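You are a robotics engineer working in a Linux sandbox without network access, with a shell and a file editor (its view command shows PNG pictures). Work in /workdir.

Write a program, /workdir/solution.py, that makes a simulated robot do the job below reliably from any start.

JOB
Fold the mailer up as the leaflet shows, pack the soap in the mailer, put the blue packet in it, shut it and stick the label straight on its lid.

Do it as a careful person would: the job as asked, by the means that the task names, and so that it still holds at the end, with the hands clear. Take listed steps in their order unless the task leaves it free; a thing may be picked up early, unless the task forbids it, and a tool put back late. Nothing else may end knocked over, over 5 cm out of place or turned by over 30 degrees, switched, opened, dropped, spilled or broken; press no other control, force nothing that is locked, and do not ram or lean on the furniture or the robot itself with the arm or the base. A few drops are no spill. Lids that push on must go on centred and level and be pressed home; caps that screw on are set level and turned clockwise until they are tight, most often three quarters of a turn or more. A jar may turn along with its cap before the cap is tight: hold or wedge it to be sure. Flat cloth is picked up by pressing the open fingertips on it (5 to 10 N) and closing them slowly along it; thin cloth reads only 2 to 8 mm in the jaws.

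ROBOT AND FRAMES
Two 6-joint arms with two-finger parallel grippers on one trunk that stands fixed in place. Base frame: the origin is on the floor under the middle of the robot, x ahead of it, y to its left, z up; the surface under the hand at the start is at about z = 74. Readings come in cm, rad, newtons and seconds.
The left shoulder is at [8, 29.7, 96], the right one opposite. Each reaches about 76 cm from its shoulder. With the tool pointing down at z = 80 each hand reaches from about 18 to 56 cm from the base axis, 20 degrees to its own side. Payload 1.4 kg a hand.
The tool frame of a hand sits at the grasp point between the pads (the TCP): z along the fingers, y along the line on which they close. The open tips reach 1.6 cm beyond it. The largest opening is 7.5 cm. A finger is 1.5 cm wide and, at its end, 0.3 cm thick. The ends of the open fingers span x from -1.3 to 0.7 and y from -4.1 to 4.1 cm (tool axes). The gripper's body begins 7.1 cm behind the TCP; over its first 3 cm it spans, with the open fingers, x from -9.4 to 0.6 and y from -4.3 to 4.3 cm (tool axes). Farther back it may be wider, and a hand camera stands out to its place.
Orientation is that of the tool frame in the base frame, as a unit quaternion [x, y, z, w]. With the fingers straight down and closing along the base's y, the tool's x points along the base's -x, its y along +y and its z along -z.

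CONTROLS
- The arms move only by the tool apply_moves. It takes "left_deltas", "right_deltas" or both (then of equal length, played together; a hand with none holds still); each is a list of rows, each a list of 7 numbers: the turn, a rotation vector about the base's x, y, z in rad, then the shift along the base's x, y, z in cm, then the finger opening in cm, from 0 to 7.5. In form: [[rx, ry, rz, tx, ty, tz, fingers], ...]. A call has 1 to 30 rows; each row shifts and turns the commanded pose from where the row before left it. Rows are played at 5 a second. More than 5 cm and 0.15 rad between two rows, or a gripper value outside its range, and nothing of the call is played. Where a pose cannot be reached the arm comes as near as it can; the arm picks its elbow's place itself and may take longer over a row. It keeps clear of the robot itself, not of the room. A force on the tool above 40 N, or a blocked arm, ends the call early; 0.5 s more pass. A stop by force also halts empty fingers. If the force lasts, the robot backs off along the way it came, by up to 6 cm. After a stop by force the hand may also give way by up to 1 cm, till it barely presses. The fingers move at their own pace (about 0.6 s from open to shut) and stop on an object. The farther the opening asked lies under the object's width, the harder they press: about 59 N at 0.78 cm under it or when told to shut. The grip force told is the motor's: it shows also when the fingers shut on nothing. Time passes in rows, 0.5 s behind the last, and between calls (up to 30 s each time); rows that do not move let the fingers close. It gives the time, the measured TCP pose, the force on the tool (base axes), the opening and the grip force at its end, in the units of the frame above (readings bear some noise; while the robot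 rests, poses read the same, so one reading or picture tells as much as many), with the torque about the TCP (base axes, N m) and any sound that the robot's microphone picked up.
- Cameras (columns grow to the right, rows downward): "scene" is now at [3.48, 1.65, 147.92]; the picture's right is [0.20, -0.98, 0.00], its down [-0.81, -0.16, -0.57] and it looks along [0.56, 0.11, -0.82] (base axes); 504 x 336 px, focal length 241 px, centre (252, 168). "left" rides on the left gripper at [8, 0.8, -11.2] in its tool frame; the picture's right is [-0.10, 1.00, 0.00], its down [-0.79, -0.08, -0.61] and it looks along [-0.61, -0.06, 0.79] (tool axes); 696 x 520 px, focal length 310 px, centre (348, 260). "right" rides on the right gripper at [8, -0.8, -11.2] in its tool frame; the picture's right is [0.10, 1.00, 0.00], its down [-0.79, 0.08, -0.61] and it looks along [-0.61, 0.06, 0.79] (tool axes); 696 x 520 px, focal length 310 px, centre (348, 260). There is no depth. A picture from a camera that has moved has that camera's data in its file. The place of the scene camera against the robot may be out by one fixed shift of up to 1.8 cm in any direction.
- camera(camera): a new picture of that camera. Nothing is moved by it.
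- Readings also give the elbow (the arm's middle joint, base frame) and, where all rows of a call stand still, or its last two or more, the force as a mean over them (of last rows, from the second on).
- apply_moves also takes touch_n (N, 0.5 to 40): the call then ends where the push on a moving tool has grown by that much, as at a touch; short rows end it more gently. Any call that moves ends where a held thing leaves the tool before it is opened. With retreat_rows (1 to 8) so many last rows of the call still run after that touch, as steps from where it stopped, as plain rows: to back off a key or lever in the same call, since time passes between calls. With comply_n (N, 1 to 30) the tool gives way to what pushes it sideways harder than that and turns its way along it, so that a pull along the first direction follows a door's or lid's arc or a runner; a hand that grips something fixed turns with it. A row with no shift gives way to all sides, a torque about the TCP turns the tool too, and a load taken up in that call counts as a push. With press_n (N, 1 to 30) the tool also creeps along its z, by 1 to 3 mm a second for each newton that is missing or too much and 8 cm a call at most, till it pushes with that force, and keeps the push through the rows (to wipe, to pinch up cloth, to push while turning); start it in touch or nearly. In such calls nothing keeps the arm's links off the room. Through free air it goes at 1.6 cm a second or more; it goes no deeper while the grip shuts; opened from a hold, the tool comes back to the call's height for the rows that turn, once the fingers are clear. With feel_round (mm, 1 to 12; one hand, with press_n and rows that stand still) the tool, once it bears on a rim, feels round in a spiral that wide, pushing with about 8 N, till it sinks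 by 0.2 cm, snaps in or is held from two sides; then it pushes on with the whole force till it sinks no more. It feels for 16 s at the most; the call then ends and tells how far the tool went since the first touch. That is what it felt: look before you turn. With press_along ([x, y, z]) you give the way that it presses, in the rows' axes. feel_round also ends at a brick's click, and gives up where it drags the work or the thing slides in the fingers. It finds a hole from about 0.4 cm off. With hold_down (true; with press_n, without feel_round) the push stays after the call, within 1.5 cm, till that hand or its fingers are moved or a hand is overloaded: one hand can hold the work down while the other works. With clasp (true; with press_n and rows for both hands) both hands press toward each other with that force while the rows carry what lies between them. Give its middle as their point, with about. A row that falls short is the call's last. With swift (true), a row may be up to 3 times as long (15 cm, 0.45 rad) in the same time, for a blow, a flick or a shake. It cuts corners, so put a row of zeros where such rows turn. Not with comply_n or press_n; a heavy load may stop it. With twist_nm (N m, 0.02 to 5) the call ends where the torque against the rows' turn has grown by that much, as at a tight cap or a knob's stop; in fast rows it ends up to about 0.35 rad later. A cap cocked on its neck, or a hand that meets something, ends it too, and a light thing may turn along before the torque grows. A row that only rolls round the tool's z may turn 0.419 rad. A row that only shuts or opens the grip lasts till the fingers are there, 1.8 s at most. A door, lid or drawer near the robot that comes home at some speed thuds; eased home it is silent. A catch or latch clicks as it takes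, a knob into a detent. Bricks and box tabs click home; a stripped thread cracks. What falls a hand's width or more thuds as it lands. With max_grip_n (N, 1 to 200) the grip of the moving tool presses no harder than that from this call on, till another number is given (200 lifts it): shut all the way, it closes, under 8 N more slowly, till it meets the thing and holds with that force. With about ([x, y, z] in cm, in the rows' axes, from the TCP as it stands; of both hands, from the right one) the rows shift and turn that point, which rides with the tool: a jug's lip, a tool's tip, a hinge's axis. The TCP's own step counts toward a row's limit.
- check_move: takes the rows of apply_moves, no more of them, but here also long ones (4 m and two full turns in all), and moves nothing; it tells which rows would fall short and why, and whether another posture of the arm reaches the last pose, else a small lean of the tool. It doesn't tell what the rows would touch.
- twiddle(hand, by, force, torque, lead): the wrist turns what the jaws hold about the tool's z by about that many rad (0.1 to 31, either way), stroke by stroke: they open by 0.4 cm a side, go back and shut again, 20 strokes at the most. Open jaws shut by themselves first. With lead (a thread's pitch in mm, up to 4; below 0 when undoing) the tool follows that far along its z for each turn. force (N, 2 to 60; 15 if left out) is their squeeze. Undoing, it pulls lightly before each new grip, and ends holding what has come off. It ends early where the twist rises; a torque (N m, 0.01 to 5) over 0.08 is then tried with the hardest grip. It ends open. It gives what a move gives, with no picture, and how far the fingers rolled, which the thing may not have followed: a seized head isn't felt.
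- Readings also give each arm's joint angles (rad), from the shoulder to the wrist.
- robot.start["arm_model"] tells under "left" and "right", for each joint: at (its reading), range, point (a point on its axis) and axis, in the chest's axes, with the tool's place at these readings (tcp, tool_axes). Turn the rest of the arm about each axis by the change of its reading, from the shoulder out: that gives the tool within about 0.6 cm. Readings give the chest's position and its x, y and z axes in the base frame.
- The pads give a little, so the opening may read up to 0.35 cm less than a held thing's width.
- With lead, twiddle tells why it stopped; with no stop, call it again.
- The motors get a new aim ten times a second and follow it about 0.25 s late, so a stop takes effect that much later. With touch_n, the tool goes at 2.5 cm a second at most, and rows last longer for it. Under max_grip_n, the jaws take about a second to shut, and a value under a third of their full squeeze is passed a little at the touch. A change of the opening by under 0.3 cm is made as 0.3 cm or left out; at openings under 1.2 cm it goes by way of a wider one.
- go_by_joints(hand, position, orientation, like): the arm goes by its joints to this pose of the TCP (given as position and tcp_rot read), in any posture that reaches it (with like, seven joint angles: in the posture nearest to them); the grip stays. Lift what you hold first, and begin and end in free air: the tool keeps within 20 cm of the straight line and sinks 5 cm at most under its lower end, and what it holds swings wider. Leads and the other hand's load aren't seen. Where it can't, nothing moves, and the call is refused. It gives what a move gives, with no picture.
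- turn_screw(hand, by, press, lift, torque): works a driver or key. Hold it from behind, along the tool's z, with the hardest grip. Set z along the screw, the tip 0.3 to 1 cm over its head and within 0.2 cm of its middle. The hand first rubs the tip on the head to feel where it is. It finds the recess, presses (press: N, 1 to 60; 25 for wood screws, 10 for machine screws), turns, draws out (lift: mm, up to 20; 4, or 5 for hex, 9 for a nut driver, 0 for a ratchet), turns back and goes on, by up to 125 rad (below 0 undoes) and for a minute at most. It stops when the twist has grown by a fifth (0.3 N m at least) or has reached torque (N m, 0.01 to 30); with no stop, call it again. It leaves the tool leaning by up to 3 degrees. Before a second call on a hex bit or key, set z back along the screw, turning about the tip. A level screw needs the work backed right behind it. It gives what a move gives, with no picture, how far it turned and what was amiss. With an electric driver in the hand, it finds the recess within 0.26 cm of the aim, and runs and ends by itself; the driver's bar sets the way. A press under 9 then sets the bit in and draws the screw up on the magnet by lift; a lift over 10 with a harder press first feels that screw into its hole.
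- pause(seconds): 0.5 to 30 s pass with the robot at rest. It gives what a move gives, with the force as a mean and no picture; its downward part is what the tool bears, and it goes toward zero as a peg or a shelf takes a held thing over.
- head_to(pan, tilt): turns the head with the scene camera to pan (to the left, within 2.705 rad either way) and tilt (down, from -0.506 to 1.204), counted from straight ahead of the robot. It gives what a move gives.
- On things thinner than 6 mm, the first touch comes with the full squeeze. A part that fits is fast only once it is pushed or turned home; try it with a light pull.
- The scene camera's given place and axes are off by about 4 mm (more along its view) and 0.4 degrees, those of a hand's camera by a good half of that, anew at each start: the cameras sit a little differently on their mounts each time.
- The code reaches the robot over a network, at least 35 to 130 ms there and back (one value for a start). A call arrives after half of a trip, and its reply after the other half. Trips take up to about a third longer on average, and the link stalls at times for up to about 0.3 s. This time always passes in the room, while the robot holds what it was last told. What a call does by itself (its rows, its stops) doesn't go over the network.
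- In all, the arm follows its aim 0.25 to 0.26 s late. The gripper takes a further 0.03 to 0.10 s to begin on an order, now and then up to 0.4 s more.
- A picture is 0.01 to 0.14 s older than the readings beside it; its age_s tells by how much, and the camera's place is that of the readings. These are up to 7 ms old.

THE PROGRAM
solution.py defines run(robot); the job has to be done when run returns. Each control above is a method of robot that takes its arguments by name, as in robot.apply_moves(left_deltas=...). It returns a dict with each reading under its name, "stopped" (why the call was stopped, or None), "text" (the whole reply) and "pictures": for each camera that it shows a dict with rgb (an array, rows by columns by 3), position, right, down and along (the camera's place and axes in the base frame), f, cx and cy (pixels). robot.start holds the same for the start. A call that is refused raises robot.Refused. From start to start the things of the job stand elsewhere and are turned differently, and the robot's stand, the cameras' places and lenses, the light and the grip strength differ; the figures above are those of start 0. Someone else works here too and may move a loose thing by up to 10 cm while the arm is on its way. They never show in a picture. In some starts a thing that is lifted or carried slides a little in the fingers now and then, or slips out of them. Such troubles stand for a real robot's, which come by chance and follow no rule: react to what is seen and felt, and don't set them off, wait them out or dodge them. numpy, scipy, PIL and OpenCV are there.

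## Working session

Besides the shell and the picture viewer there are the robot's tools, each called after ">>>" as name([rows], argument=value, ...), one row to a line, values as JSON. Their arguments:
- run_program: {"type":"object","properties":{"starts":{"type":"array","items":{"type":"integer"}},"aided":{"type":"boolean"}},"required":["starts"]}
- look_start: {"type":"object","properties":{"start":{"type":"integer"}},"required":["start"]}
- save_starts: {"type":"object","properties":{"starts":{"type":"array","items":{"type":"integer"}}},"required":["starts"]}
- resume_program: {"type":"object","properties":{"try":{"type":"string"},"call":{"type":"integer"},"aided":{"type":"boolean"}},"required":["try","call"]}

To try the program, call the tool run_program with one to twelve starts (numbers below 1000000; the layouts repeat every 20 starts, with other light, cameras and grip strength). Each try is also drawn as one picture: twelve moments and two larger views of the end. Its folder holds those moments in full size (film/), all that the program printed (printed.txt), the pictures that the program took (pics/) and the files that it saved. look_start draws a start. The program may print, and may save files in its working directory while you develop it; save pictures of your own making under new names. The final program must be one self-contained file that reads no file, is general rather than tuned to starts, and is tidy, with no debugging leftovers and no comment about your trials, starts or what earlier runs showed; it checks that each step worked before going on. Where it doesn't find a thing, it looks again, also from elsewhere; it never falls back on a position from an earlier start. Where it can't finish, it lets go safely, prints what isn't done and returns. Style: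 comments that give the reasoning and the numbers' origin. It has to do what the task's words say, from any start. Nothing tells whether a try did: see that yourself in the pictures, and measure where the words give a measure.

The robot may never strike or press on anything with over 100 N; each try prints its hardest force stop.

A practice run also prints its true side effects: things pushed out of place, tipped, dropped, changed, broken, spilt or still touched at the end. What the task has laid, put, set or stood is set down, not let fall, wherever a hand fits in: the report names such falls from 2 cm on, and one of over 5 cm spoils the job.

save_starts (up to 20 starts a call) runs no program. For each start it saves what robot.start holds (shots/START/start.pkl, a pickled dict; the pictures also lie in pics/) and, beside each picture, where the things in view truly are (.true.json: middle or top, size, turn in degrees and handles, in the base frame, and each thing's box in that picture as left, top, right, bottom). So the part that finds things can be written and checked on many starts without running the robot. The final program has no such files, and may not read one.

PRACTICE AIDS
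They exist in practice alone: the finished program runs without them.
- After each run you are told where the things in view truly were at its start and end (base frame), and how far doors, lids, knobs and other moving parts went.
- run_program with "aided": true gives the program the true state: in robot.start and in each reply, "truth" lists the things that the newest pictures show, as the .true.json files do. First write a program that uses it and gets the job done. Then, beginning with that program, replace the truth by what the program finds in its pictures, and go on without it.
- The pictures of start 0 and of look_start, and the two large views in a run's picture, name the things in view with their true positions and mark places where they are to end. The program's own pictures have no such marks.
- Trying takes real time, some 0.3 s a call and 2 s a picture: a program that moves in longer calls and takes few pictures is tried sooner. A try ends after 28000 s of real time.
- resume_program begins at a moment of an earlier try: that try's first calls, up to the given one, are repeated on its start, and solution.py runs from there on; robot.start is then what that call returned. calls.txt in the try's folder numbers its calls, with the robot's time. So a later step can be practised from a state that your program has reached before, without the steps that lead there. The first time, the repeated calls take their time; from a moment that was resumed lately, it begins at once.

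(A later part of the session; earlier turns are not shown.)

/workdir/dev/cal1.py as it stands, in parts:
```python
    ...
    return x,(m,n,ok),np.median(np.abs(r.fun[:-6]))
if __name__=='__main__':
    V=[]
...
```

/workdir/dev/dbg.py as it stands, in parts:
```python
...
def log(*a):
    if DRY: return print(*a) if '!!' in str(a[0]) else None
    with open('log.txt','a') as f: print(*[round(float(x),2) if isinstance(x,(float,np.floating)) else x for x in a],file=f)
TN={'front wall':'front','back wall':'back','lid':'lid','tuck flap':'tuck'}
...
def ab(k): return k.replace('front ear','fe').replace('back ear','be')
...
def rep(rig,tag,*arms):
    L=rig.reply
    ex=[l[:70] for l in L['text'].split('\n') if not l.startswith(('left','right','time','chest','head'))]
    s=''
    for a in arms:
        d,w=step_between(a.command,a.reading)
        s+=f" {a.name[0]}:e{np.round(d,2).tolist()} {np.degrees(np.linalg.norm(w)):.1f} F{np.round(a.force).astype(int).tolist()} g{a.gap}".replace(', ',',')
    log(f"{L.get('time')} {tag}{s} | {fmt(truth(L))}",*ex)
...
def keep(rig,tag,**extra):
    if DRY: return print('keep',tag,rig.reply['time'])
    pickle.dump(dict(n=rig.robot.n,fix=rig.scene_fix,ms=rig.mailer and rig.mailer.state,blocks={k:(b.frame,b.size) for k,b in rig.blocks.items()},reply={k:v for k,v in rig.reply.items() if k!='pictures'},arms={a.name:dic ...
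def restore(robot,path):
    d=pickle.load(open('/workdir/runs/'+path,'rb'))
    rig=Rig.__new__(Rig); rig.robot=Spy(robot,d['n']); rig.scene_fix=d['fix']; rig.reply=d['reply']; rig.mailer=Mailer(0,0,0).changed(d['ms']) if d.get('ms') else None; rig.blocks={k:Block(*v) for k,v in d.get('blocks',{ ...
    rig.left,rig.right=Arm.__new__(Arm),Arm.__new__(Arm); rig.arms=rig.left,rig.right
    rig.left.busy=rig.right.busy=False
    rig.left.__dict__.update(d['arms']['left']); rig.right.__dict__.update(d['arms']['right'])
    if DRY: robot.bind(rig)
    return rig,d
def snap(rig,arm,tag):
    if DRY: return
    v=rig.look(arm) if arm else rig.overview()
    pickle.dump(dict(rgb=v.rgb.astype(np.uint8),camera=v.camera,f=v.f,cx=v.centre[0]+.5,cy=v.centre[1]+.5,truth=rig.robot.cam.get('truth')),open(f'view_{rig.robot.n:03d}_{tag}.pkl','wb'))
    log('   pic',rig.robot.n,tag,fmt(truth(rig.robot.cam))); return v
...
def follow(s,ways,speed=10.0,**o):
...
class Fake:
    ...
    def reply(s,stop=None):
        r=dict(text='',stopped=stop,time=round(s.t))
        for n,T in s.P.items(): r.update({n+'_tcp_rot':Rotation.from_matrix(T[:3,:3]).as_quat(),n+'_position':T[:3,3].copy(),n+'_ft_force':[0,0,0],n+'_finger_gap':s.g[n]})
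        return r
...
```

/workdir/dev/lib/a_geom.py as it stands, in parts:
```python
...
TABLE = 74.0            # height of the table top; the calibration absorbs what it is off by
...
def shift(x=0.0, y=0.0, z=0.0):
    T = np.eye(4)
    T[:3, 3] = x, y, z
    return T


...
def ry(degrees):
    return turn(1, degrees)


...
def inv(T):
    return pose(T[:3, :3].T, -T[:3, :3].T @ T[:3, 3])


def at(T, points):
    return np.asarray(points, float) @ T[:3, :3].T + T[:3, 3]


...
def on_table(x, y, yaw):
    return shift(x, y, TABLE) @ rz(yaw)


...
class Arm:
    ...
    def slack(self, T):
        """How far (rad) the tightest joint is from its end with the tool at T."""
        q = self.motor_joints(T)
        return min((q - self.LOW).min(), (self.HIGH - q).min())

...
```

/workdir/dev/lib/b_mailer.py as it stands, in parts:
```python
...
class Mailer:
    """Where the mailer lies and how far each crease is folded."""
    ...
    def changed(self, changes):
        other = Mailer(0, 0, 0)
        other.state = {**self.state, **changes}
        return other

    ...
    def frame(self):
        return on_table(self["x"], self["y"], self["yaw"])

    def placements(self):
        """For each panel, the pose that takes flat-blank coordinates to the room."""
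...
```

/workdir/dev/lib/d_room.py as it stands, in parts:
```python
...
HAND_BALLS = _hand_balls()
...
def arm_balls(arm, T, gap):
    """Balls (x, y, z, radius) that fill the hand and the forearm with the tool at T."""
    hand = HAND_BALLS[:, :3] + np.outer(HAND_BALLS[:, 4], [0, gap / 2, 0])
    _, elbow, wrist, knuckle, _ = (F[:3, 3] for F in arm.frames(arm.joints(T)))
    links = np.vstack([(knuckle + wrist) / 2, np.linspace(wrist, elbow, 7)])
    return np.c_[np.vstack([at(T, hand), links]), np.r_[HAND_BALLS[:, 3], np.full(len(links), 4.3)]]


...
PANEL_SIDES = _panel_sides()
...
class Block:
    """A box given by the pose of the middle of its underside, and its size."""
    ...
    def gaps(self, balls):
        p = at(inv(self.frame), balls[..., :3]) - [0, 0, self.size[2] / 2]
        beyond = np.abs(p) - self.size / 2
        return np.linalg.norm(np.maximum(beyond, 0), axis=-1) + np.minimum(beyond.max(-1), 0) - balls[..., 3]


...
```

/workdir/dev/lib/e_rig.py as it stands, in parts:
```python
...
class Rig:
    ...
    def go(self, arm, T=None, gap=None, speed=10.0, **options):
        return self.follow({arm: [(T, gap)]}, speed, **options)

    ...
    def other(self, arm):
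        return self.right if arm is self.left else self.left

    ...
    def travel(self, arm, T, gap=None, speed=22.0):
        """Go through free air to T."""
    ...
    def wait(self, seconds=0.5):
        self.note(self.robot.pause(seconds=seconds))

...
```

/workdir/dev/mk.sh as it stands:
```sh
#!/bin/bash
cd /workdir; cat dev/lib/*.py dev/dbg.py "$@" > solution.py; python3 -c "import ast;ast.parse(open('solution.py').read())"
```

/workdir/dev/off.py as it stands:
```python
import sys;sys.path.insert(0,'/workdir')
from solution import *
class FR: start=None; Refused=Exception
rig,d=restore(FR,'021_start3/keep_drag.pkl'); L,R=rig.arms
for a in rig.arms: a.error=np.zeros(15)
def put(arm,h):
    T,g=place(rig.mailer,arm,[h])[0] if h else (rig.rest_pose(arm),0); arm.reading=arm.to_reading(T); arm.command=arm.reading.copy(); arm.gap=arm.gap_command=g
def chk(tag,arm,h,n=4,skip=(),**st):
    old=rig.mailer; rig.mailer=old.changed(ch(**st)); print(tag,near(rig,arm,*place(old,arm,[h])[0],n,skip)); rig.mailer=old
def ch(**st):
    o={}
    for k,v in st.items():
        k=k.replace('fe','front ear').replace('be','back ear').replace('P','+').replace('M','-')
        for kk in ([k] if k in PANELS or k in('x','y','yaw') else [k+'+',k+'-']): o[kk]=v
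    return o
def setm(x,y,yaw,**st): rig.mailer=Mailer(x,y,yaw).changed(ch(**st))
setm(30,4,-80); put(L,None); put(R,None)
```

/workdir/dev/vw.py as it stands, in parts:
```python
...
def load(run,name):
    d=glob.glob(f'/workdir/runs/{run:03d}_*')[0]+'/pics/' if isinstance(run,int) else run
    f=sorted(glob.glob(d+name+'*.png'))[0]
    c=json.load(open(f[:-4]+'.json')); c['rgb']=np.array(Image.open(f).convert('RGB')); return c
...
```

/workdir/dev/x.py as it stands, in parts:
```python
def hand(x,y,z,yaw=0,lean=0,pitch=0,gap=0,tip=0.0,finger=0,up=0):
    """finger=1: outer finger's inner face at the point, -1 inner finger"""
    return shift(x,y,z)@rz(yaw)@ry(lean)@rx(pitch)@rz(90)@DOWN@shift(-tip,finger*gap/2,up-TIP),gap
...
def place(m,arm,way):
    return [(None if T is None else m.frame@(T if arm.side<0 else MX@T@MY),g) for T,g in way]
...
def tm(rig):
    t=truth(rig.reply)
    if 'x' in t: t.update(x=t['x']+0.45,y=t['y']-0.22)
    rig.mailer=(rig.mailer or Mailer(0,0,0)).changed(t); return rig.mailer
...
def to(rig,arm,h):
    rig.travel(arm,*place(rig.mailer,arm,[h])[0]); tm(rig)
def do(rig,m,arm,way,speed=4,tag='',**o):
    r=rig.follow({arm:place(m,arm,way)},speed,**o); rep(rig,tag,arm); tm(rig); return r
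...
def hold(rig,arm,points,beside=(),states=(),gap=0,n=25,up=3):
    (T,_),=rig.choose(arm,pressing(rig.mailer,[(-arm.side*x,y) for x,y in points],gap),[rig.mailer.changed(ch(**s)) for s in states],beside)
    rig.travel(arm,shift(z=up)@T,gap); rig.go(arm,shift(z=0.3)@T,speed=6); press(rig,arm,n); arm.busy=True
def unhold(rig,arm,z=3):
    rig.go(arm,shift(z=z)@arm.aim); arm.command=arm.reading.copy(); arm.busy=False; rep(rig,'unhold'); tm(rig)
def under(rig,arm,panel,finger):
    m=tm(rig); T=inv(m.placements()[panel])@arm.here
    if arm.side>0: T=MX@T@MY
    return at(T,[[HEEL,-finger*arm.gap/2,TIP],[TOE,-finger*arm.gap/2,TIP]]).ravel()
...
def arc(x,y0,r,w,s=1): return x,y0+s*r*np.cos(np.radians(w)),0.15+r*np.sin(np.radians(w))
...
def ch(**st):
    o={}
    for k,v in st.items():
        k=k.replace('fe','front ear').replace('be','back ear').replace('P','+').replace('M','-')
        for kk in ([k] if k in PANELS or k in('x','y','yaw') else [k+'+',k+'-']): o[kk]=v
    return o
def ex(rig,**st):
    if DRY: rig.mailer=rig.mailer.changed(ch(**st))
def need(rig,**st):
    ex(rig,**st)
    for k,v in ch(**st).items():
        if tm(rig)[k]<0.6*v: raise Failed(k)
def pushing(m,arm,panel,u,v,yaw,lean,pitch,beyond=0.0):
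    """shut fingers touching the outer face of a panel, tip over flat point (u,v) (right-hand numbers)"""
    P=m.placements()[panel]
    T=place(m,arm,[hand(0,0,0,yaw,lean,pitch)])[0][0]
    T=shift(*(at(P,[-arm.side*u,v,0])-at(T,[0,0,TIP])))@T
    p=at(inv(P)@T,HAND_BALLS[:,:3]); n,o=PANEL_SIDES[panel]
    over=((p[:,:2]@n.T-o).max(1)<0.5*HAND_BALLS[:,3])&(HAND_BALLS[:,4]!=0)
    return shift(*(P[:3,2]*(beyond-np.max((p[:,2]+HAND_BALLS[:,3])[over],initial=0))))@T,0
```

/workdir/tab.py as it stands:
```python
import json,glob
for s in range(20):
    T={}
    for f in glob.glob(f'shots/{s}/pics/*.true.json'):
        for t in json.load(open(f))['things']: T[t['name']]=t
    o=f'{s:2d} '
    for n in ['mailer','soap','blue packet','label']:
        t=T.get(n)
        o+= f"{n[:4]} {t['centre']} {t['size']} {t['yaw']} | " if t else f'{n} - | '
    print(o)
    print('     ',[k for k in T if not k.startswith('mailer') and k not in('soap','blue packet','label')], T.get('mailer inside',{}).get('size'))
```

```bash
cd /workdir; ls runs/032_start3/film; python3 -c "
from PIL import Image
im=Image.open('runs/032_start3/film.png'); print(im.size)"; python3 tab.py
```

```text
00_210s.png
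01_222s.png
02_250s.png
03_279s.png
04_298s.png
05_332s.png
06_353s.png
07_373s.png
08_393s.png
09_414s.png
10_438s.png
11_439s.png
(1280, 1000)
 0 mail [51.2, 6.8, 74.1] [18.6, 10.3, 0.3] 37.0 | soap [44.0, 39.6, 74.9] [8.5, 5.2, 1.9] 64.0 | blue [59.2, 44.9, 74.8] [6.0, 4.2, 1.7] 0.0 | labe [54.4, -24.5, 81.5] [5.0, 7.5, 0.0] -110.0 | 
      [] [14.2, 7.6]
 1 mail [39.9, 10.6, 74.1] [18.6, 10.3, 0.3] 81.0 | soap [35.4, 48.7, 74.9] [8.5, 5.2, 1.9] 86.0 | blue [31.9, 33.8, 74.8] [6.0, 4.2, 1.7] 36.0 | labe [34.0, -24.0, 81.5] [5.0, 7.5, 0.0] -110.0 | 
      ['label feeder', 'bottle cap'] [14.2, 7.6]
 2 mail [33.8, 5.0, 74.1] [18.6, 10.3, 0.3] -72.0 | soap [31.0, 49.6, 74.9] [8.5, 5.2, 1.9] 72.0 | blue [49.9, 28.8, 74.8] [6.0, 4.2, 1.7] -59.0 | labe [52.2, -25.3, 81.5] [5.0, 7.5, 0.0] -88.0 | 
      [] [14.2, 7.6]
 3 mail [37.1, 0.1, 74.1] [18.6, 10.3, 0.3] -84.0 | soap [57.1, 25.3, 74.9] [8.5, 5.2, 1.9] -99.0 | blue [35.8, 36.7, 74.8] [6.0, 4.2, 1.7] -66.0 | labe [54.3, -26.1, 81.5] [5.0, 7.5, 0.0] -86.0 | 
      [] [14.2, 7.6]
 4 mail [41.8, 13.7, 74.1] [18.6, 10.3, 0.3] -76.0 | soap [52.6, 47.2, 74.9] [8.5, 5.2, 1.9] 104.0 | blue [52.7, 35.8, 74.8] [6.0, 4.2, 1.7] -166.0 | labe [41.8, -21.0, 81.5] [5.0, 7.5, 0.0] -69.0 | 
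      ['label feeder'] [14.2, 7.6]
 5 mail [51.5, 0.7, 74.1] [18.6, 10.3, 0.3] 112.0 | soap [45.6, 39.4, 74.9] [8.5, 5.2, 1.9] -132.0 | blue [36.3, 23.8, 74.8] [6.0, 4.2, 1.7] -73.0 | labe [49.3, -33.8, 81.5] [5.0, 7.5, 0.0] -103.0 | 
      [] [14.2, 7.6]
 6 mail [41.2, -10.7, 74.1] [18.6, 10.3, 0.3] 129.0 | soap [40.1, 23.2, 74.9] [8.5, 5.2, 1.9] -146.0 | blue [48.3, 36.2, 74.8] [6.0, 4.2, 1.7] -116.0 | labe [56.8, -36.5, 81.5] [5.0, 7.5, 0.0] -128.0 | 
      [] [14.2, 7.6]
 7 mail [39.9, -0.3, 74.2] [18.6, 10.3, 0.3] -70.0 | soap [32.6, 39.2, 74.9] [8.5, 5.2, 1.9] -1.0 | blue [68.9, 31.7, 74.8] [6.0, 4.2, 1.7] -19.0 | labe [52.2, -21.8, 81.5] [5.0, 7.5, 0.0] -82.0 | 
      ['bottle cap'] [14.2, 7.6]
 8 mail [33.2, -1.6, 74.1] [18.6, 10.3, 0.3] 135.0 | soap [35.6, 38.7, 74.9] [8.5, 5.2, 1.9] -123.0 | blue [47.4, 26.3, 74.8] [6.0, 4.2, 1.7] -37.0 | labe [39.8, -30.1, 81.5] [5.0, 7.5, 0.0] -97.0 | 
      [] [14.2, 7.6]
 9 mail [33.5, -1.5, 74.1] [18.6, 10.3, 0.3] -135.0 | soap [43.5, 25.7, 74.9] [8.5, 5.2, 1.9] -119.0 | blue [27.2, 27.4, 74.8] [6.0, 4.2, 1.7] -166.0 | labe [45.2, -34.3, 81.5] [5.0, 7.5, 0.0] -74.0 | 
      [] [14.2, 7.6]
10 mail [27.3, -8.6, 74.1] [18.6, 10.3, 0.3] -91.0 | soap [46.9, 10.6, 74.9] [8.5, 5.2, 1.9] 84.0 | blue [37.5, 18.0, 74.8] [6.0, 4.2, 1.7] -68.0 | labe [44.8, -46.1, 81.5] [5.0, 7.5, 0.0] -84.0 | 
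      ['folded red t-shirt'] [14.2, 7.6]
11 mail [41.8, -10.1, 74.1] [18.6, 10.3, 0.3] -33.0 | soap [51.7, 29.8, 74.9] [8.5, 5.2, 1.9] 121.0 | blue [29.4, 7.4, 74.8] [6.0, 4.2, 1.7] 67.0 | labe [36.6, -40.2, 81.5] [5.0, 7.5, 0.0] -60.0 | 
      ['label feeder'] [14.2, 7.6]
12 mail [48.4, -17.4, 74.1] [18.6, 10.3, 0.3] -16.0 | soap [32.8, 33.6, 74.9] [8.5, 5.2, 1.9] -144.0 | blue [30.4, 2.0, 74.8] [6.0, 4.2, 1.7] -117.0 | labe [53.7, -37.1, 81.5] [5.0, 7.5, 0.0] -79.0 | 
      [] [14.2, 7.6]
13 mail [37.9, 12.6, 74.1] [18.6, 10.3, 0.3] -71.0 | soap [28.6, 44.7, 74.9] [8.5, 5.2, 1.9] -161.0 | blue [45.7, 39.8, 74.8] [6.0, 4.2, 1.7] -179.0 | labe [32.6, -28.8, 81.5] [5.0, 7.5, 0.0] -79.0 | 
      [] [14.2, 7.6]
14 mail [38.5, 2.7, 74.1] [18.6, 10.3, 0.3] -78.0 | soap [32.8, 30.0, 74.9] [8.5, 5.2, 1.9] 158.0 | blue [51.0, 23.3, 74.8] [6.0, 4.2, 1.7] 52.0 | labe [46.1, -30.4, 81.5] [5.0, 7.5, 0.0] -126.0 | 
      [] [14.2, 7.6]
15 mail [32.3, -1.2, 74.1] [18.6, 10.3, 0.3] -81.0 | soap [47.5, 18.2, 74.9] [8.5, 5.2, 1.9] -152.0 | blue [36.8, 23.0, 74.8] [6.0, 4.2, 1.7] 12.0 | labe [42.2, -24.4, 81.5] [5.0, 7.5, 0.0] -114.0 | 
      [] [14.2, 7.6]
16 mail [40.5, -1.2, 74.1] [18.6, 10.3, 0.3] 103.0 | soap [33.6, 25.2, 74.9] [8.5, 5.2, 1.9] 144.0 | blue [44.2, 38.6, 74.8] [6.0, 4.2, 1.7] 23.0 | labe [31.6, -42.2, 81.5] [5.0, 7.5, 0.0] -96.0 | 
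      [] [14.2, 7.6]
17 mail [29.0, 12.3, 74.1] [18.6, 10.3, 0.3] -71.0 | soap [48.9, 42.1, 74.9] [8.5, 5.2, 1.9] -27.0 | blue [38.9, 35.6, 74.8] [6.0, 4.2, 1.7] -82.0 | labe [36.7, -18.0, 81.5] [5.0, 7.5, 0.0] -58.0 | 
      ['label feeder'] [14.2, 7.6]
18 mail [35.2, -0.6, 74.1] [18.6, 10.3, 0.3] -115.0 | soap [28.8, 42.2, 74.9] [8.5, 5.2, 1.9] 43.0 | blue [44.0, 27.0, 74.8] [6.0, 4.2, 1.7] 45.0 | labe [40.4, -26.1, 81.5] [5.0, 7.5, 0.0] -108.0 | 
      ['label feeder', 'bottle cap'] [14.2, 7.6]
19 mail [37.3, -0.4, 74.1] [18.6, 10.3, 0.3] -142.0 | soap [53.5, 24.1, 74.9] [8.5, 5.2, 1.9] 136.0 | blue [31.6, 21.1, 74.8] [6.0, 4.2, 1.7] 125.0 | labe [33.5, -31.4, 81.5] [5.0, 7.5, 0.0] -70.0 | 
      ['label feeder'] [14.2, 7.6]
```

View /workdir/runs/032_start3/film.png

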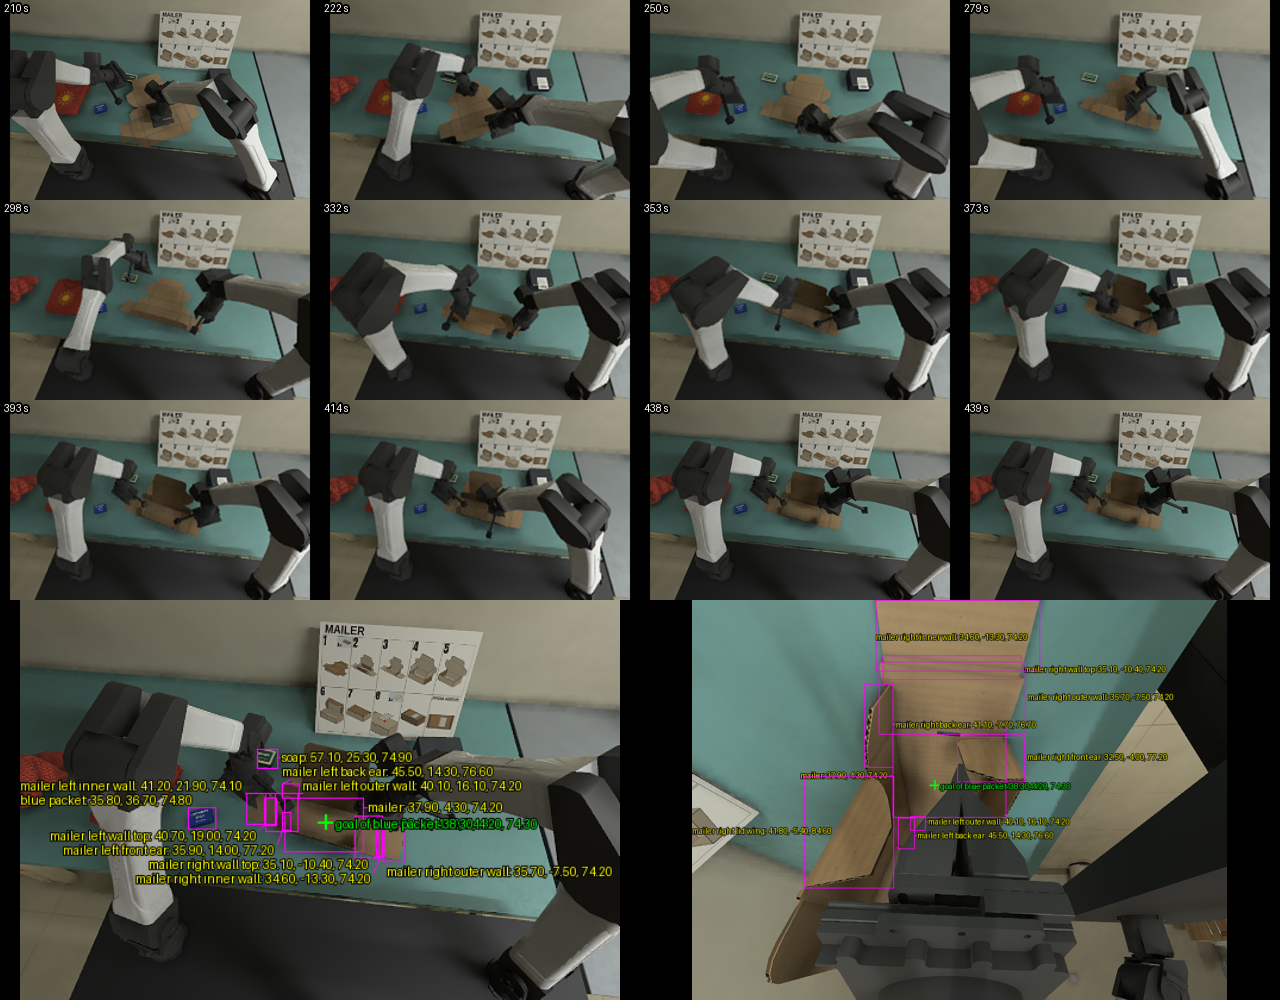

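View /workdir/v/leaf.png

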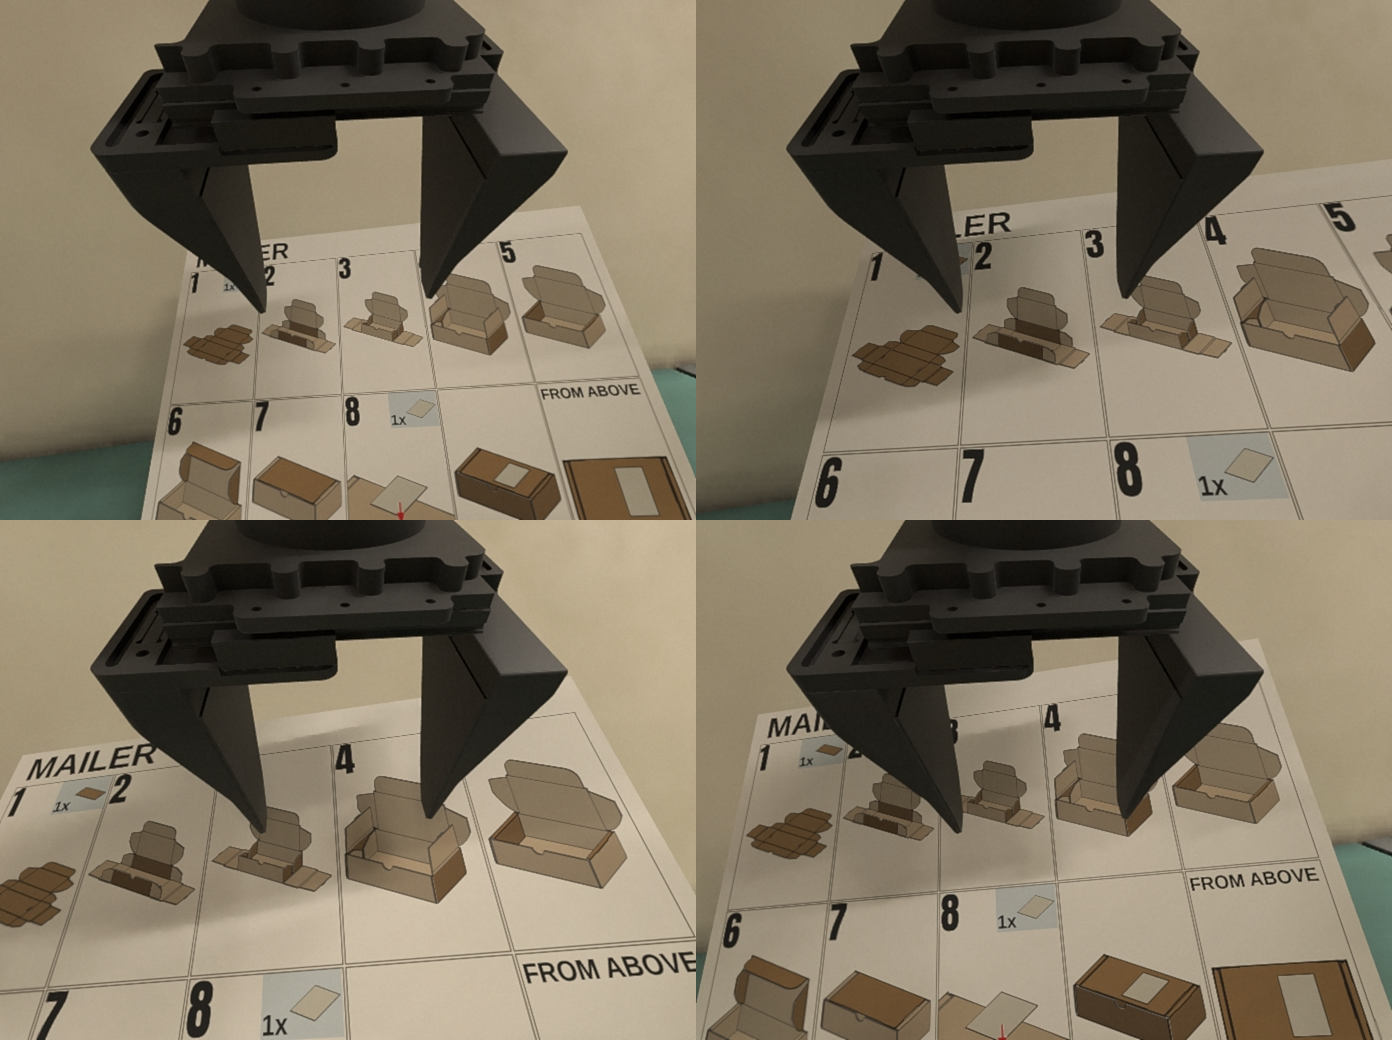

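```bash
cd /workdir; python3 -c "
import pickle
d=pickle.load(open('runs/032_start3/keep_back.pkl','rb'))
for t in d['reply']['truth']: print({k:v for k,v in t.items() if k not in('box','boxes')})
" | cut -c1-420
```

```text
{'name': 'mailer', 'centre': [34.4, 4.9, 74.2], 'size': [18.6, 10.3, 0.3], 'yaw': -100.0, 'tilt': 0, 'foot_top_z': [74.0, 74.3]}
{'name': 'soap', 'centre': [57.1, 25.3, 74.9], 'size': [8.5, 5.2, 1.9], 'yaw': -99.0, 'tilt': 0, 'foot_top_z': [74.0, 75.9]}
{'name': 'mailer inside', 'top': [34.8, 4.9, 74.3], 'size': [14.2, 7.6], 'yaw': -100.0}
{'name': 'blue packet', 'centre': [35.8, 36.7, 74.8], 'size': [6.0, 4.2, 1.7], 'yaw': -66.0, 'tilt': 0, 'foot_top_z': [74.0, 75.7]}
{'name': 'label', 'centre': [54.3, -26.1, 81.5], 'size': [5.0, 7.5, 0.0], 'yaw': -86.0, 'tilt': 0, 'foot_top_z': [81.5, 81.6]}
{'name': 'mailer right inner wall', 'centre': [31.4, -12.7, 74.1], 'handles': [[31.1, -14.5, 74.1]], 'moves': 'turns', 'axis': [-0.99, 0.17, 0.0], 'pivot': [31.9, -10.2, 74.1], 'now': 0.2, 'shut_open': [90.0, 0.0]}
{'name': 'mailer right wall top', 'centre': [31.9, -9.9, 74.2], 'moves': 'turns', 'axis': [-0.99, 0.17, 0.0], 'pivot': [32.0, -9.5, 74.2], 'now': -0.2, 'shut_open': [90.0, 0.0]}
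{'name': 'mailer tuck flap', 'centre': [41.9, 3.6, 91.5], 'handles': [[42.1, 3.6, 93.0]], 'moves': 'turns', 'axis': [-0.17, -0.99, 0.0], 'pivot': [41.7, 3.7, 89.2], 'now': 1.2, 'shut_open': [90.0, 0.0]}
{'name': 'mailer right outer wall', 'centre': [32.4, -6.9, 74.2], 'moves': 'turns', 'axis': [-0.99, 0.17, 0.0], 'pivot': [32.9, -4.3, 74.2], 'now': 0.0, 'shut_open': [90.0, 0.0]}
{'name': 'mailer left lid wing', 'centre': [42.7, 13.8, 84.4], 'handles': [[43.1, 15.4, 85.5]], 'moves': 'turns', 'axis': [0.13, -0.02, 0.99], 'pivot': [42.3, 11.9, 84.2], 'now': 0.0, 'shut_open': [90.0, 0.0]}
{'name': 'mailer right front ear', 'centre': [26.7, -5.2, 76.5], 'handles': [[26.5, -6.9, 76.2]], 'moves': 'turns', 'axis': [-0.29, 0.05, 0.96], 'pivot': [27.1, -2.9, 76.8], 'now': -1.3, 'shut_open': [90.0, 0.0]}
{'name': 'mailer lid', 'centre': [41.0, 3.8, 84.3], 'moves': 'turns', 'axis': [-0.17, -0.99, 0.0], 'pivot': [40.3, 3.9, 79.4], 'now': 1.4, 'shut_open': [90.0, 0.0]}
{'name': 'mailer right back ear', 'centre': [38.1, -7.1, 76.6], 'handles': [[37.7, -8.8, 76.2]], 'moves': 'turns', 'axis': [-0.16, 0.03, -0.99], 'pivot': [38.4, -4.9, 76.8], 'now': -1.3, 'shut_open': [90.0, 0.0]}
{'name': 'mailer right lid wing', 'centre': [39.3, -6.2, 84.4], 'handles': [[39.2, -7.9, 85.5]], 'moves': 'turns', 'axis': [-0.13, 0.02, -0.99], 'pivot': [39.6, -4.3, 84.2], 'now': 0.1, 'shut_open': [90.0, 0.0]}
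{'name': 'mailer left back ear', 'centre': [41.8, 15.0, 76.6], 'handles': [[42.1, 16.7, 76.2]], 'moves': 'turns', 'axis': [0.16, -0.03, 0.99], 'pivot': [41.4, 12.8, 76.8], 'now': -1.3, 'shut_open': [90.0, 0.0]}
{'name': 'mailer back wall', 'centre': [39.9, 4.0, 76.8], 'moves': 'turns', 'axis': [-0.17, -0.99, 0.0], 'pivot': [39.5, 4.1, 74.2], 'now': 80.8, 'shut_open': [90.0, 0.0]}
```

```bash
cd /workdir; dev/mk.sh dev/x.py; cd dev; cat > o1.py <<'E'
from off import *
def room(arm,T,g,m,skip=()):
    G=rig.gaps(arm,arm_balls(arm,T,g),m); r=(10*arm.slack(T)-0.8,'slack')
    for k,v in G.items():
        if k in skip: v=v[len(HAND_BALLS)-24:]; r=min(r,(v.min(),k))
        elif k not in('table','floor') and 'side' not in k and 'rim' not in k and 'inner' not in k: r=min(r,(v.min(),k))
    return r
def path(arm,ear,keys,ws,u,v):
    tag='+' if arm is R else '-'; out=[]
    K=np.array(keys)
    for w in ws:
        m=rig.mailer.changed({ear+tag:w}); o=[np.interp(w,K[:,0],K[:,i]) for i in(1,2,3)]
        T,g=pushing(m,arm,ear+tag,u,v,*o); r=room(arm,T,g,m.changed({ear+tag:max(w,0)}),(ear+tag,)); out.append(f'{w}:{r[0]:.1f}{ab(r[1])[:5]}')
    return ' '.join(out)
if __name__=='__main__':
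  for yaw in(-99,-90):
    setm(34.4,4.9,yaw,back=81,front=78)
    for keys in([(30,45,35,20),(100,90,-20,25)],[(30,20,38,15),(100,20,0,32)],[(30,0,38,15),(110,0,0,32)],[(30,30,35,15),(70,30,20,30),(130,30,-5,32)]):
        print(yaw,keys)
        for a in(L,R): print('   ',path(a,'back ear',keys,range(-25,150,14),12.7,7.4))
E
python3 o1.py
```

```text
-99 [(30, 45, 35, 20), (100, 90, -20, 25)]
    -25:2.1wing- -11:1.9wing- 3:1.7wing- 17:1.0wing- 31:-0.0wing- 45:-1.0wing- 59:-1.1wing- 73:-0.4lid 87:2.7lid 101:3.4back 115:3.2back 129:2.9back 143:2.2back
    -25:2.1wing+ -11:1.9wing+ 3:1.7wing+ 17:1.0wing+ 31:-0.0wing+ 45:-1.0wing+ 59:-1.1wing+ 73:-0.4lid 87:2.7lid 101:3.4back 115:3.2back 129:2.9back 143:2.2back
-99 [(30, 20, 38, 15), (100, 20, 0, 32)]
    -25:1.8wing- -11:2.4wing- 3:2.5wing- 17:2.4wing- 31:1.8wing- 45:0.3wing- 59:-1.1wing- 73:-0.4wing- 87:0.9wing- 101:1.9wing- 115:1.8wing- 129:1.5lid 143:0.8lid
    -25:1.8wing+ -11:2.4wing+ 3:2.5wing+ 17:2.4wing+ 31:1.8wing+ 45:0.3wing+ 59:-1.1wing+ 73:-0.4wing+ 87:0.7trunk 101:0.1trunk 115:0.3trunk 129:0.8trunk 143:0.8lid
-99 [(30, 0, 38, 15), (110, 0, 0, 32)]
    -25:1.1wing- -11:2.0wing- 3:2.7wing- 17:2.9wing- 31:2.6wing- 45:1.5wing- 59:0.5wing- 73:0.4wing- 87:1.2wing- 101:1.8wing- 115:2.1lid 129:1.7lid 143:1.2lid
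    -25:1.1wing+ -11:2.0wing+ 3:2.7wing+ 17:2.9wing+ 31:2.6wing+ 45:1.5wing+ 59:0.5wing+ 73:0.4wing+ 87:0.4trunk 101:0.2trunk 115:0.2trunk 129:0.7trunk 143:1.2lid
-99 [(30, 30, 35, 15), (70, 30, 20, 30), (130, 30, -5, 32)]
    -25:1.6wing- -11:2.0wing- 3:1.7wing- 17:1.5wing- 31:0.7wing- 45:-0.3wing- 59:-0.8wing- 73:-0.3wing- 87:0.4wing- 101:1.0wing- 115:1.3wing- 129:1.5lid 143:1.0tuck
    -25:1.6wing+ -11:2.0wing+ 3:1.7wing+ 17:1.5wing+ 31:0.7wing+ 45:-0.3wing+ 59:-0.8wing+ 73:-0.3wing+ 87:0.4wing+ 101:1.0wing+ 115:1.1trunk 129:1.2trunk 143:1.0tuck
-90 [(30, 45, 35, 20), (100, 90, -20, 25)]
    -25:2.1wing- -11:1.9wing- 3:1.7wing- 17:1.0wing- 31:-0.0wing- 45:-1.0wing- 59:-1.1wing- 73:-0.4lid 87:2.7lid 101:3.4back 115:3.2back 129:2.9back 143:2.2back
    -25:2.1wing+ -11:1.9wing+ 3:1.7wing+ 17:1.0wing+ 31:-0.0wing+ 45:-1.0wing+ 59:-1.1wing+ 73:-0.4lid 87:2.7lid 101:3.4back 115:3.2back 129:2.9back 143:2.2back
-90 [(30, 20, 38, 15), (100, 20, 0, 32)]
    -25:1.8wing- -11:2.4wing- 3:2.5wing- 17:2.4wing- 31:1.8wing- 45:0.3wing- 59:-1.1wing- 73:-0.4wing- 87:0.9wing- 101:1.9wing- 115:1.8wing- 129:1.5lid 143:0.8lid
    -25:1.8wing+ -11:2.4wing+ 3:2.5wing+ 17:2.4wing+ 31:1.8wing+ 45:0.3wing+ 59:-1.1wing+ 73:-0.4wing+ 87:0.9wing+ 101:1.9wing+ 115:1.8wing+ 129:1.5lid 143:0.8lid
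-90 [(30, 0, 38, 15), (110, 0, 0, 32)]
    -25:1.1wing- -11:2.0wing- 3:2.7wing- 17:2.9wing- 31:2.6wing- 45:1.5wing- 59:0.5wing- 73:0.4wing- 87:1.2wing- 101:1.5trunk 115:1.3trunk 129:1.7trunk 143:1.2lid
    -25:1.1wing+ -11:2.0wing+ 3:2.7wing+ 17:2.9wing+ 31:2.6wing+ 45:1.5wing+ 59:0.5wing+ 73:0.4wing+ 87:1.2wing+ 101:1.5trunk 115:1.3trunk 129:1.7trunk 143:1.2lid
-90 [(30, 30, 35, 15), (70, 30, 20, 30), (130, 30, -5, 32)]
    -25:1.6wing- -11:2.0wing- 3:1.7wing- 17:1.5wing- 31:0.7wing- 45:-0.3wing- 59:-0.8wing- 73:-0.3wing- 87:0.4wing- 101:1.0wing- 115:1.3wing- 129:1.5lid 143:1.0tuck
    -25:1.6wing+ -11:2.0wing+ 3:1.7wing+ 17:1.5wing+ 31:0.7wing+ 45:-0.3wing+ 59:-0.8wing+ 73:-0.3wing+ 87:0.4wing+ 101:1.0wing+ 115:1.3wing+ 129:1.5lid 143:1.0tuck
```

```bash
cd /workdir; python3 - <<'E'
s=open('dev/x.py').read()
i=s.index('def pushing')
s=s[:i]+'''def pushing(m,arm,panel,u,v,yaw,lean,pitch,gap=0,finger=0,beyond=0.0):
    """a finger touching the outer face of a panel, tip over flat point (u,v) (right-hand numbers)"""
    P=m.placements()[panel]
    T=place(m,arm,[hand(0,0,0,yaw,lean,pitch,gap,0,finger)])[0][0]
    T=shift(*(at(P,[-arm.side*u,v,0])-m.frame[:3,3]))@T
    B=HAND_BALLS[HAND_BALLS[:,4]==finger*arm.side] if finger else HAND_BALLS[HAND_BALLS[:,4]!=0]
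    p=at(inv(P)@T,B[:,:3]+np.outer(B[:,4],[0,gap/2,0])); n,o=PANEL_SIDES[panel]
    over=(p[:,:2]@n.T-o).max(1)<0.5*B[:,3]
    return shift(*(P[:3,2]*(beyond-np.max((p[:,2]+B[:,3])[over],initial=0))))@T,gap
'''
open('dev/x.py','w').write(s)
E
dev/mk.sh dev/x.py; cd dev; cat > o2.py <<'E'
from o1 import *
def path(arm,ear,o,ws,u,v):
    tag='+' if arm is R else '-'; out=[]
    for w in ws:
        m=rig.mailer.changed({ear+tag:w})
        T,g=pushing(m,arm,ear+tag,u,v,*o); r=room(arm,T,g,m.changed({ear+tag:max(w,0)}),(ear+tag,)); out.append(f'{w}:{r[0]:.1f}{ab(r[1])[:5]}')
        lo=(arm_balls(arm,T,g)[:,2]-74).min()
    return ' '.join(out)+f' low {lo:.1f}'
for b in(81,88):
    setm(34.4,4.9,-95,back=b,front=78)
    for o in((90,0,22,4,1),(90,10,22,4,1),(110,10,22,4,1),(120,10,20,3.5,1),(90,0,28,3.5,1),(110,15,15,5,1)):
        print(b,o)
        for a in(R,): print('   ',path(a,'back ear',o,range(-20,150,16),12.7,7.6))
E
python3 o2.py
```

```text
81 (90, 0, 22, 4, 1)
    -20:-0.9wing+ -4:-1.2wing+ 12:-0.9wing+ 28:-0.1wing+ 44:0.8wing+ 60:1.5wing+ 76:2.1wing+ 92:2.4wing+ 108:2.5wing+ 124:2.2wing+ 140:1.6wing+ low 3.0
81 (90, 10, 22, 4, 1)
    -20:-0.9wing+ -4:-1.1wing+ 12:-1.0wing+ 28:-1.3wing+ 44:-0.8lid 60:-0.1lid 76:0.4lid 92:0.8lid 108:0.9lid 124:0.8lid 140:0.3lid low 3.0
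81 (110, 10, 22, 4, 1)
    -20:-1.4wing+ -4:-1.5lid 12:-1.5wing+ 28:-1.7wing+ 44:-1.1wing+ 60:-0.4wing+ 76:-0.4wing+ 92:-0.0wing+ 108:0.1wing+ 124:-0.1wing+ 140:-0.7wing+ low 3.0
81 (120, 10, 20, 3.5, 1)
    -20:-1.7wing+ -4:-1.6lid 12:-1.7wing+ 28:-1.3wing+ 44:-1.2wing+ 60:-1.4wing+ 76:-0.9wing+ 92:-0.4wing+ 108:-0.2wing+ 124:-0.5wing+ 140:-1.1lid low 3.0
81 (90, 0, 28, 3.5, 1)
    -20:-0.9wing+ -4:-1.0wing+ 12:-0.8wing+ 28:0.1wing+ 44:0.9wing+ 60:1.6wing+ 76:2.1wing+ 92:2.4wing+ 108:2.3wing+ 124:2.0wing+ 140:1.4wing+ low 3.0
81 (110, 15, 15, 5, 1)
    -20:-1.7wing+ -4:-1.7wing+ 12:-1.6wing+ 28:-1.5wing+ 44:-1.4wing+ 60:-1.1wing+ 76:-0.5wing+ 92:0.0wing+ 108:0.2wing+ 124:0.1wing+ 140:-0.5lid low 3.1
88 (90, 0, 22, 4, 1)
    -20:-1.3wing+ -4:-0.8wing+ 12:-1.2wing+ 28:-0.9wing+ 44:-0.2wing+ 60:0.4wing+ 76:1.0wing+ 92:1.4wing+ 108:1.5wing+ 124:1.3wing+ 140:0.7wing+ low 2.7
88 (90, 10, 22, 4, 1)
    -20:-1.1lid -4:-0.7wing+ 12:-1.2wing+ 28:-0.9wing+ 44:-1.5wing+ 60:-1.7lid 76:-1.1lid 92:-0.7lid 108:-0.6lid 124:-0.7lid 140:-1.1lid low 2.7
88 (110, 10, 22, 4, 1)
    -20:-0.9wing+ -4:-1.2wing+ 12:-1.3wing+ 28:-1.7lid 44:-1.7wing+ 60:-1.6wing+ 76:-1.3wing+ 92:-1.2wing+ 108:-1.1wing+ 124:-1.2wing+ 140:-1.7wing+ low 2.7
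88 (120, 10, 20, 3.5, 1)
    -20:-1.6lid -4:-1.4wing+ 12:-1.6lid 28:-1.6wing+ 44:-1.6wing+ 60:-1.7wing+ 76:-1.7wing+ 92:-1.6wing+ 108:-1.4wing+ 124:-1.6wing+ 140:-1.7lid low 2.7
88 (90, 0, 28, 3.5, 1)
    -20:-0.8wing+ -4:-0.6wing+ 12:-1.0wing+ 28:-0.8wing+ 44:-0.2wing+ 60:0.3wing+ 76:0.8wing+ 92:1.1wing+ 108:1.2wing+ 124:0.9wing+ 140:0.4wing+ low 2.6
88 (110, 15, 15, 5, 1)
    -20:-1.4wing+ -4:-1.7lid 12:-1.5wing+ 28:-1.7lid 44:-1.7wing+ 60:-1.7wing+ 76:-1.7wing+ 92:-1.2wing+ 108:-1.0wing+ 124:-1.1wing+ 140:-1.5lid low 2.7
```

```bash
cd /workdir/dev; sed -i 's/for o in(.*):$/for o in((90,-22,12,4,1),(90,-15,20,4,1),(90,-15,30,4,1),(110,-20,12,4,1),(105,-20,25,4,1),(90,-12,20,6,1)):/' o2.py; python3 o2.py
```

```text
81 (90, -22, 12, 4, 1)
    -20:-1.0wing+ -4:-0.6wing+ 12:0.1wing+ 28:1.0wing+ 44:2.4wing+ 60:1.8front 76:1.3front 92:0.9front 108:0.8front 124:0.9front 140:1.3front low 1.5
81 (90, -15, 20, 4, 1)
    -20:-1.1wing+ -4:-0.5wing+ 12:0.3wing+ 28:1.3wing+ 44:2.2wing+ 60:2.7fe+ 76:2.1fe+ 92:1.6fe+ 108:1.5front 124:1.7front 140:2.1front low 2.0
81 (90, -15, 30, 4, 1)
    -20:-1.1wing+ -4:-0.3wing+ 12:0.6wing+ 28:1.6wing+ 44:2.4wing+ 60:2.7fe+ 76:2.0fe+ 92:1.6fe+ 108:1.5fe+ 124:1.7front 140:2.1front low 1.8
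81 (110, -20, 12, 4, 1)
    -20:-1.1wing+ -4:-0.5wing+ 12:0.4wing+ 28:1.8wing+ 44:2.4fe+ 60:1.7fe+ 76:1.2fe+ 92:0.8front 108:0.8front 124:0.9front 140:1.3front low 1.7
81 (105, -20, 25, 4, 1)
    -20:-0.8wing+ -4:0.1wing+ 12:1.1wing+ 28:2.0wing+ 44:2.8wing+ 60:2.1fe+ 76:1.6front 92:1.3fe+ 108:1.2front 124:1.5front 140:1.9front low 1.5
81 (90, -12, 20, 6, 1)
    -20:-1.1wing+ -4:-0.6wing+ 12:0.2wing+ 28:1.1wing+ 44:1.8fe+ 60:1.1fe+ 76:0.4fe+ 92:-0.0fe+ 108:-0.1fe+ 124:0.1front 140:0.5front low 1.8
88 (90, -22, 12, 4, 1)
    -20:-1.1wing+ -4:-0.8wing+ 12:-0.2wing+ 28:0.7wing+ 44:2.0wing+ 60:1.4front 76:0.8front 92:0.5front 108:0.2front 124:0.4front 140:0.9front low 1.2
88 (90, -15, 20, 4, 1)
    -20:-1.5wing+ -4:-1.0wing+ 12:-0.1wing+ 28:0.8wing+ 44:1.7wing+ 60:2.2fe+ 76:1.6fe+ 92:1.1fe+ 108:1.0fe+ 124:1.2front 140:1.7front low 1.6
88 (90, -15, 30, 4, 1)
    -20:-1.0wing+ -4:-0.8wing+ 12:0.1wing+ 28:1.0wing+ 44:1.9wing+ 60:2.2fe+ 76:1.5fe+ 92:1.1fe+ 108:1.0fe+ 124:1.2fe+ 140:1.6front low 1.5
88 (110, -20, 12, 4, 1)
    -20:-1.1wing+ -4:-0.9wing+ 12:-0.1wing+ 28:1.1wing+ 44:1.9wing+ 60:1.2fe+ 76:0.7fe+ 92:0.3front 108:0.2front 124:0.4front 140:0.9front low 1.4
88 (105, -20, 25, 4, 1)
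    -20:-1.1wing+ -4:-0.5wing+ 12:0.5wing+ 28:1.4wing+ 44:2.2wing+ 60:1.7fe+ 76:1.2fe+ 92:0.8fe+ 108:0.7front 124:1.0front 140:1.4front low 1.2
88 (90, -12, 20, 6, 1)
    -20:-1.1wing+ -4:-1.1wing+ 12:-0.4wing+ 28:0.5wing+ 44:1.3wing+ 60:0.6fe+ 76:-0.0fe+ 92:-0.4fe+ 108:-0.5front 124:-0.4front 140:0.1front low 1.4
```

```bash
cd /workdir/dev; cat > o3.py <<'E'
from o1 import *
def score(p,show=False):
    worst=9
    for b,x,arm in((85,33,R),(78,33,L)):
        setm(x,5,-90,back=b,front=80); tag='+' if arm is R else '-'
        rig.blocks=dict(feeder=Block(on_table(x,5-28,0),(40,12,7.5))); out=[]
        for w in (-12,0,15,30,45,60,80,100,120,142):
            m=rig.mailer.changed({'back ear'+tag:w}); t=np.clip(w/90,0,1); o=p[:4]+t*(p[4:8]-p[:4]); o[3]=np.clip(o[3],3 if w<10 else 0,7)
            T,g=pushing(m,arm,'back ear'+tag,12.8,7.4,*o,1); r=room(arm,T,g,m.changed({'back ear'+tag:max(w,0)}),('back ear'+tag,))
            B=arm_balls(arm,T,g); r=min(r,((B[:,2]-B[:,3]).min()-74.3+.5,'low'))
            out.append(f'{w}:{r[0]:.1f}{ab(r[1])[:5]}'); worst=min(worst,r[0])
        if show: print(*out)
    return worst-0.002*np.abs(p[:3]-p[4:7]).sum()
rng=np.random.default_rng(0)
for p in ([105,-20,32,4]*2,[30,30,25,4,60,0,30,4]):
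    p=np.array(p,float); s=score(p)
    for k in range(500):
        q=p+rng.normal(size=8)*([8,4,4,.4]*2)*(rng.random(8)<.5); t=score(q)
        if t>s: p,s=q,t
    print(p,s); score(p,True)
E
time python3 o3.py
```

```text
[121.07 -26.66  22.52   1.49 117.68 -22.53  24.07   4.09] 0.1468253729279167
-12:0.2wing+ 0:0.3feede 15:0.6feede 30:0.6feede 45:0.6feede 60:0.6feede 80:0.6feede 100:0.5feede 120:0.5front 142:0.8feede
-12:0.2wing- 0:0.2slack 15:0.4slack 30:0.6slack 45:0.9slack 60:1.4slack 80:1.5fe- 100:1.0front 120:1.0front 142:1.3low
[ -0.38  42.96  25.73   2.01 -20.29  25.22  49.77   5.24] 0.010315541635676592
-12:0.1wing+ 0:0.1feede 15:0.5feede 30:0.4wing+ 45:0.8trunk 60:0.1trunk 80:0.3trunk 100:0.8trunk 120:1.2front 142:0.5lid
-12:0.3wing- 0:0.7wing- 15:1.1wing- 30:1.1wing- 45:1.0trunk 60:0.3trunk 80:0.4trunk 100:0.9trunk 120:1.2trunk 142:0.9lid
real	0m31.353s
user	0m30.901s
sys	0m0.134s
```

```bash
cd /workdir; cat >> dev/x.py <<'E'
def ears(rig,arm):
    tag='-' if arm.side>0 else '+'
    def plan(ear):
        m=tm(rig); back='back' in ear
        return [pushing(m.changed({ear+tag:w}),arm,ear+tag,*((12.8,7.4,120,-24,24,3.5,1) if back else (12.5,-7.2,100,0,22))) for w in [-14 if back else -25,*range(0,150,18)]]
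    hold(rig,rig.other(arm),[(17.5,0),(18.5,-2)],plan('back ear')+plan('front ear'),gap=4,n=20)
    for ear in('back ear','front ear'):
        way=plan(ear); T,g=way[0]
        if 'back' in ear: rig.travel(arm,shift(*rig.mailer.frame[:3,:3]@[-2.5*arm.side,-0.5,1.5])@T,g); rig.go(arm,T,speed=6)
        else: rig.travel(arm,T,g)
        rep(rig,ear)
        rig.follow({arm:way[1:]},7); rep(rig,'in',arm); rig.wait(8)
        rig.follow({arm:way[:4:-1]},8); rep(rig,'rel'); ex(rig,**{ear+tag:85}); tm(rig)
        rig.go(arm,shift(*(rig.mailer.frame[:3,:3]@[-2*arm.side,-1 if "back" in ear else 2,5]))@arm.aim); rep(rig,'up'); tm(rig)
    snap(rig,arm,'a'); unhold(rig,rig.other(arm))
def sidestate(phi):
    k=max(phi-90,0); return dict(side=min(phi,90),rim=min(0.6*k,90),inner=k-min(0.6*k,90))
def sidepoint(phi,u,y,z=0):
    return at(Mailer(0,0,0).changed(ch(**sidestate(phi))).placements()['inner+'],[u,y,z])-[0,0,TABLE]
def handle(rig,name):
    return [at(inv(rig.mailer.frame),np.array(t['handles'][0])+[.45,-.22,0]) for t in rig.reply.get('truth',[]) if TN.get(t['name'][7:])==name]
def side(rig,arm):
    tag='-' if arm.side>0 else '+'; o=rig.other(arm); m=tm(rig); f=m['front']
    A=lambda w,g=0,r=2.6: hand(*arc(5,-5.15,r,w,-1),90,w-90,30,g)
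    def S(phi,u=19.2):
        lean=np.interp(phi,[15,60,90,150,200,240],[45,28,15,8,8,0]); gap=np.interp(phi,[45,110,200,245],[0,6.5,6.5,4.5])
        return hand(*sidepoint(phi,u,-2,-0.25),0,lean,16,gap,0,-1)
    to(rig,arm,(shift(3,0,2)@S(5)[0],0))
    to(rig,o,A(f,4,7.5)); do(rig,m,o,[A(f,4),(None,0),(None,0),(None,0)],6,'pinch',max_grip_n=25); o.busy=True
    do(rig,m,o,[A(92),(shift(z=1.5)@ry(5)@A(92)[0],0)],5,'tilt'); log(handle(rig,'inner'+tag))
    do(rig,m,arm,[S(5,22),S(5),S(12)],6,'in')
    do(rig,m,o,[(shift(z=-.4)@A(92)[0],0)],5,'down'); ex(rig,front=90)
    last=12
    for phi in(45,90,120,150,180,210,230,245):
        do(rig,m,arm,[S(p) for p in np.linspace(last,phi,5)[1:]],6,f'p{phi}'); last=phi; log('    ',under(rig,arm,'inner'+tag,-1))
    snap(rig,arm,'a')
    Q=lambda g,z=2: hand(9,-2,z,0,0,16,g)
    for g in(3,2,1.4): do(rig,m,arm,[Q(g),(None,None)],4,f'g{g}',max_grip_n=25)
    do(rig,m,arm,[Q(0),(None,None),(None,None)],4,'shut',max_grip_n=25); snap(rig,arm,'a')
    do(rig,m,arm,[Q(4),(None,None),(None,None),Q(4,9)],6,'up'); ex(rig,**{k+tag:90 for k in('side','rim','inner')})
    do(rig,m,o,[A(90),A(90,3),(None,None),(None,None),A(90,3,8)],6,'rel'); o.busy=False; snap(rig,arm,'a')
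E
cat > dev/e.py <<'E'
def run(robot):
    rig,d=restore(robot,'032_start3/keep_back.pkl'); L,R=rig.arms; m=tm(rig)
    ears(rig,L); ears(rig,R); keep(rig,'ears')
    need(rig,be=85,fe=85)
    side(rig,R); keep(rig,'side1'); need(rig,innerP=90)
    side(rig,L); keep(rig,'side2')
E
dev/dry
```

```text
Traceback (most recent call last):
  File "<string>", line 2, in <module>
    import solution as s; s.DRY=True; s.run(s.Fake())
  File "/workdir/solution.py", line 1048, in run
    ears(rig,L); ears(rig,R); keep(rig,'ears')
  File "/workdir/solution.py", line 1013, in ears
    if 'back' in ear: rig.travel(arm,shift(*rig.mailer.frame[:3,:3]@[-2.5*arm.side,-0.5,1.5])@T,g); rig.go(arm,T,speed=6)
  File "/workdir/solution.py", line 710, in travel
    raise Failed(f"a place is out of the {arm.name} hand's reach")
solution.Failed: a place is out of the left hand's reach
```

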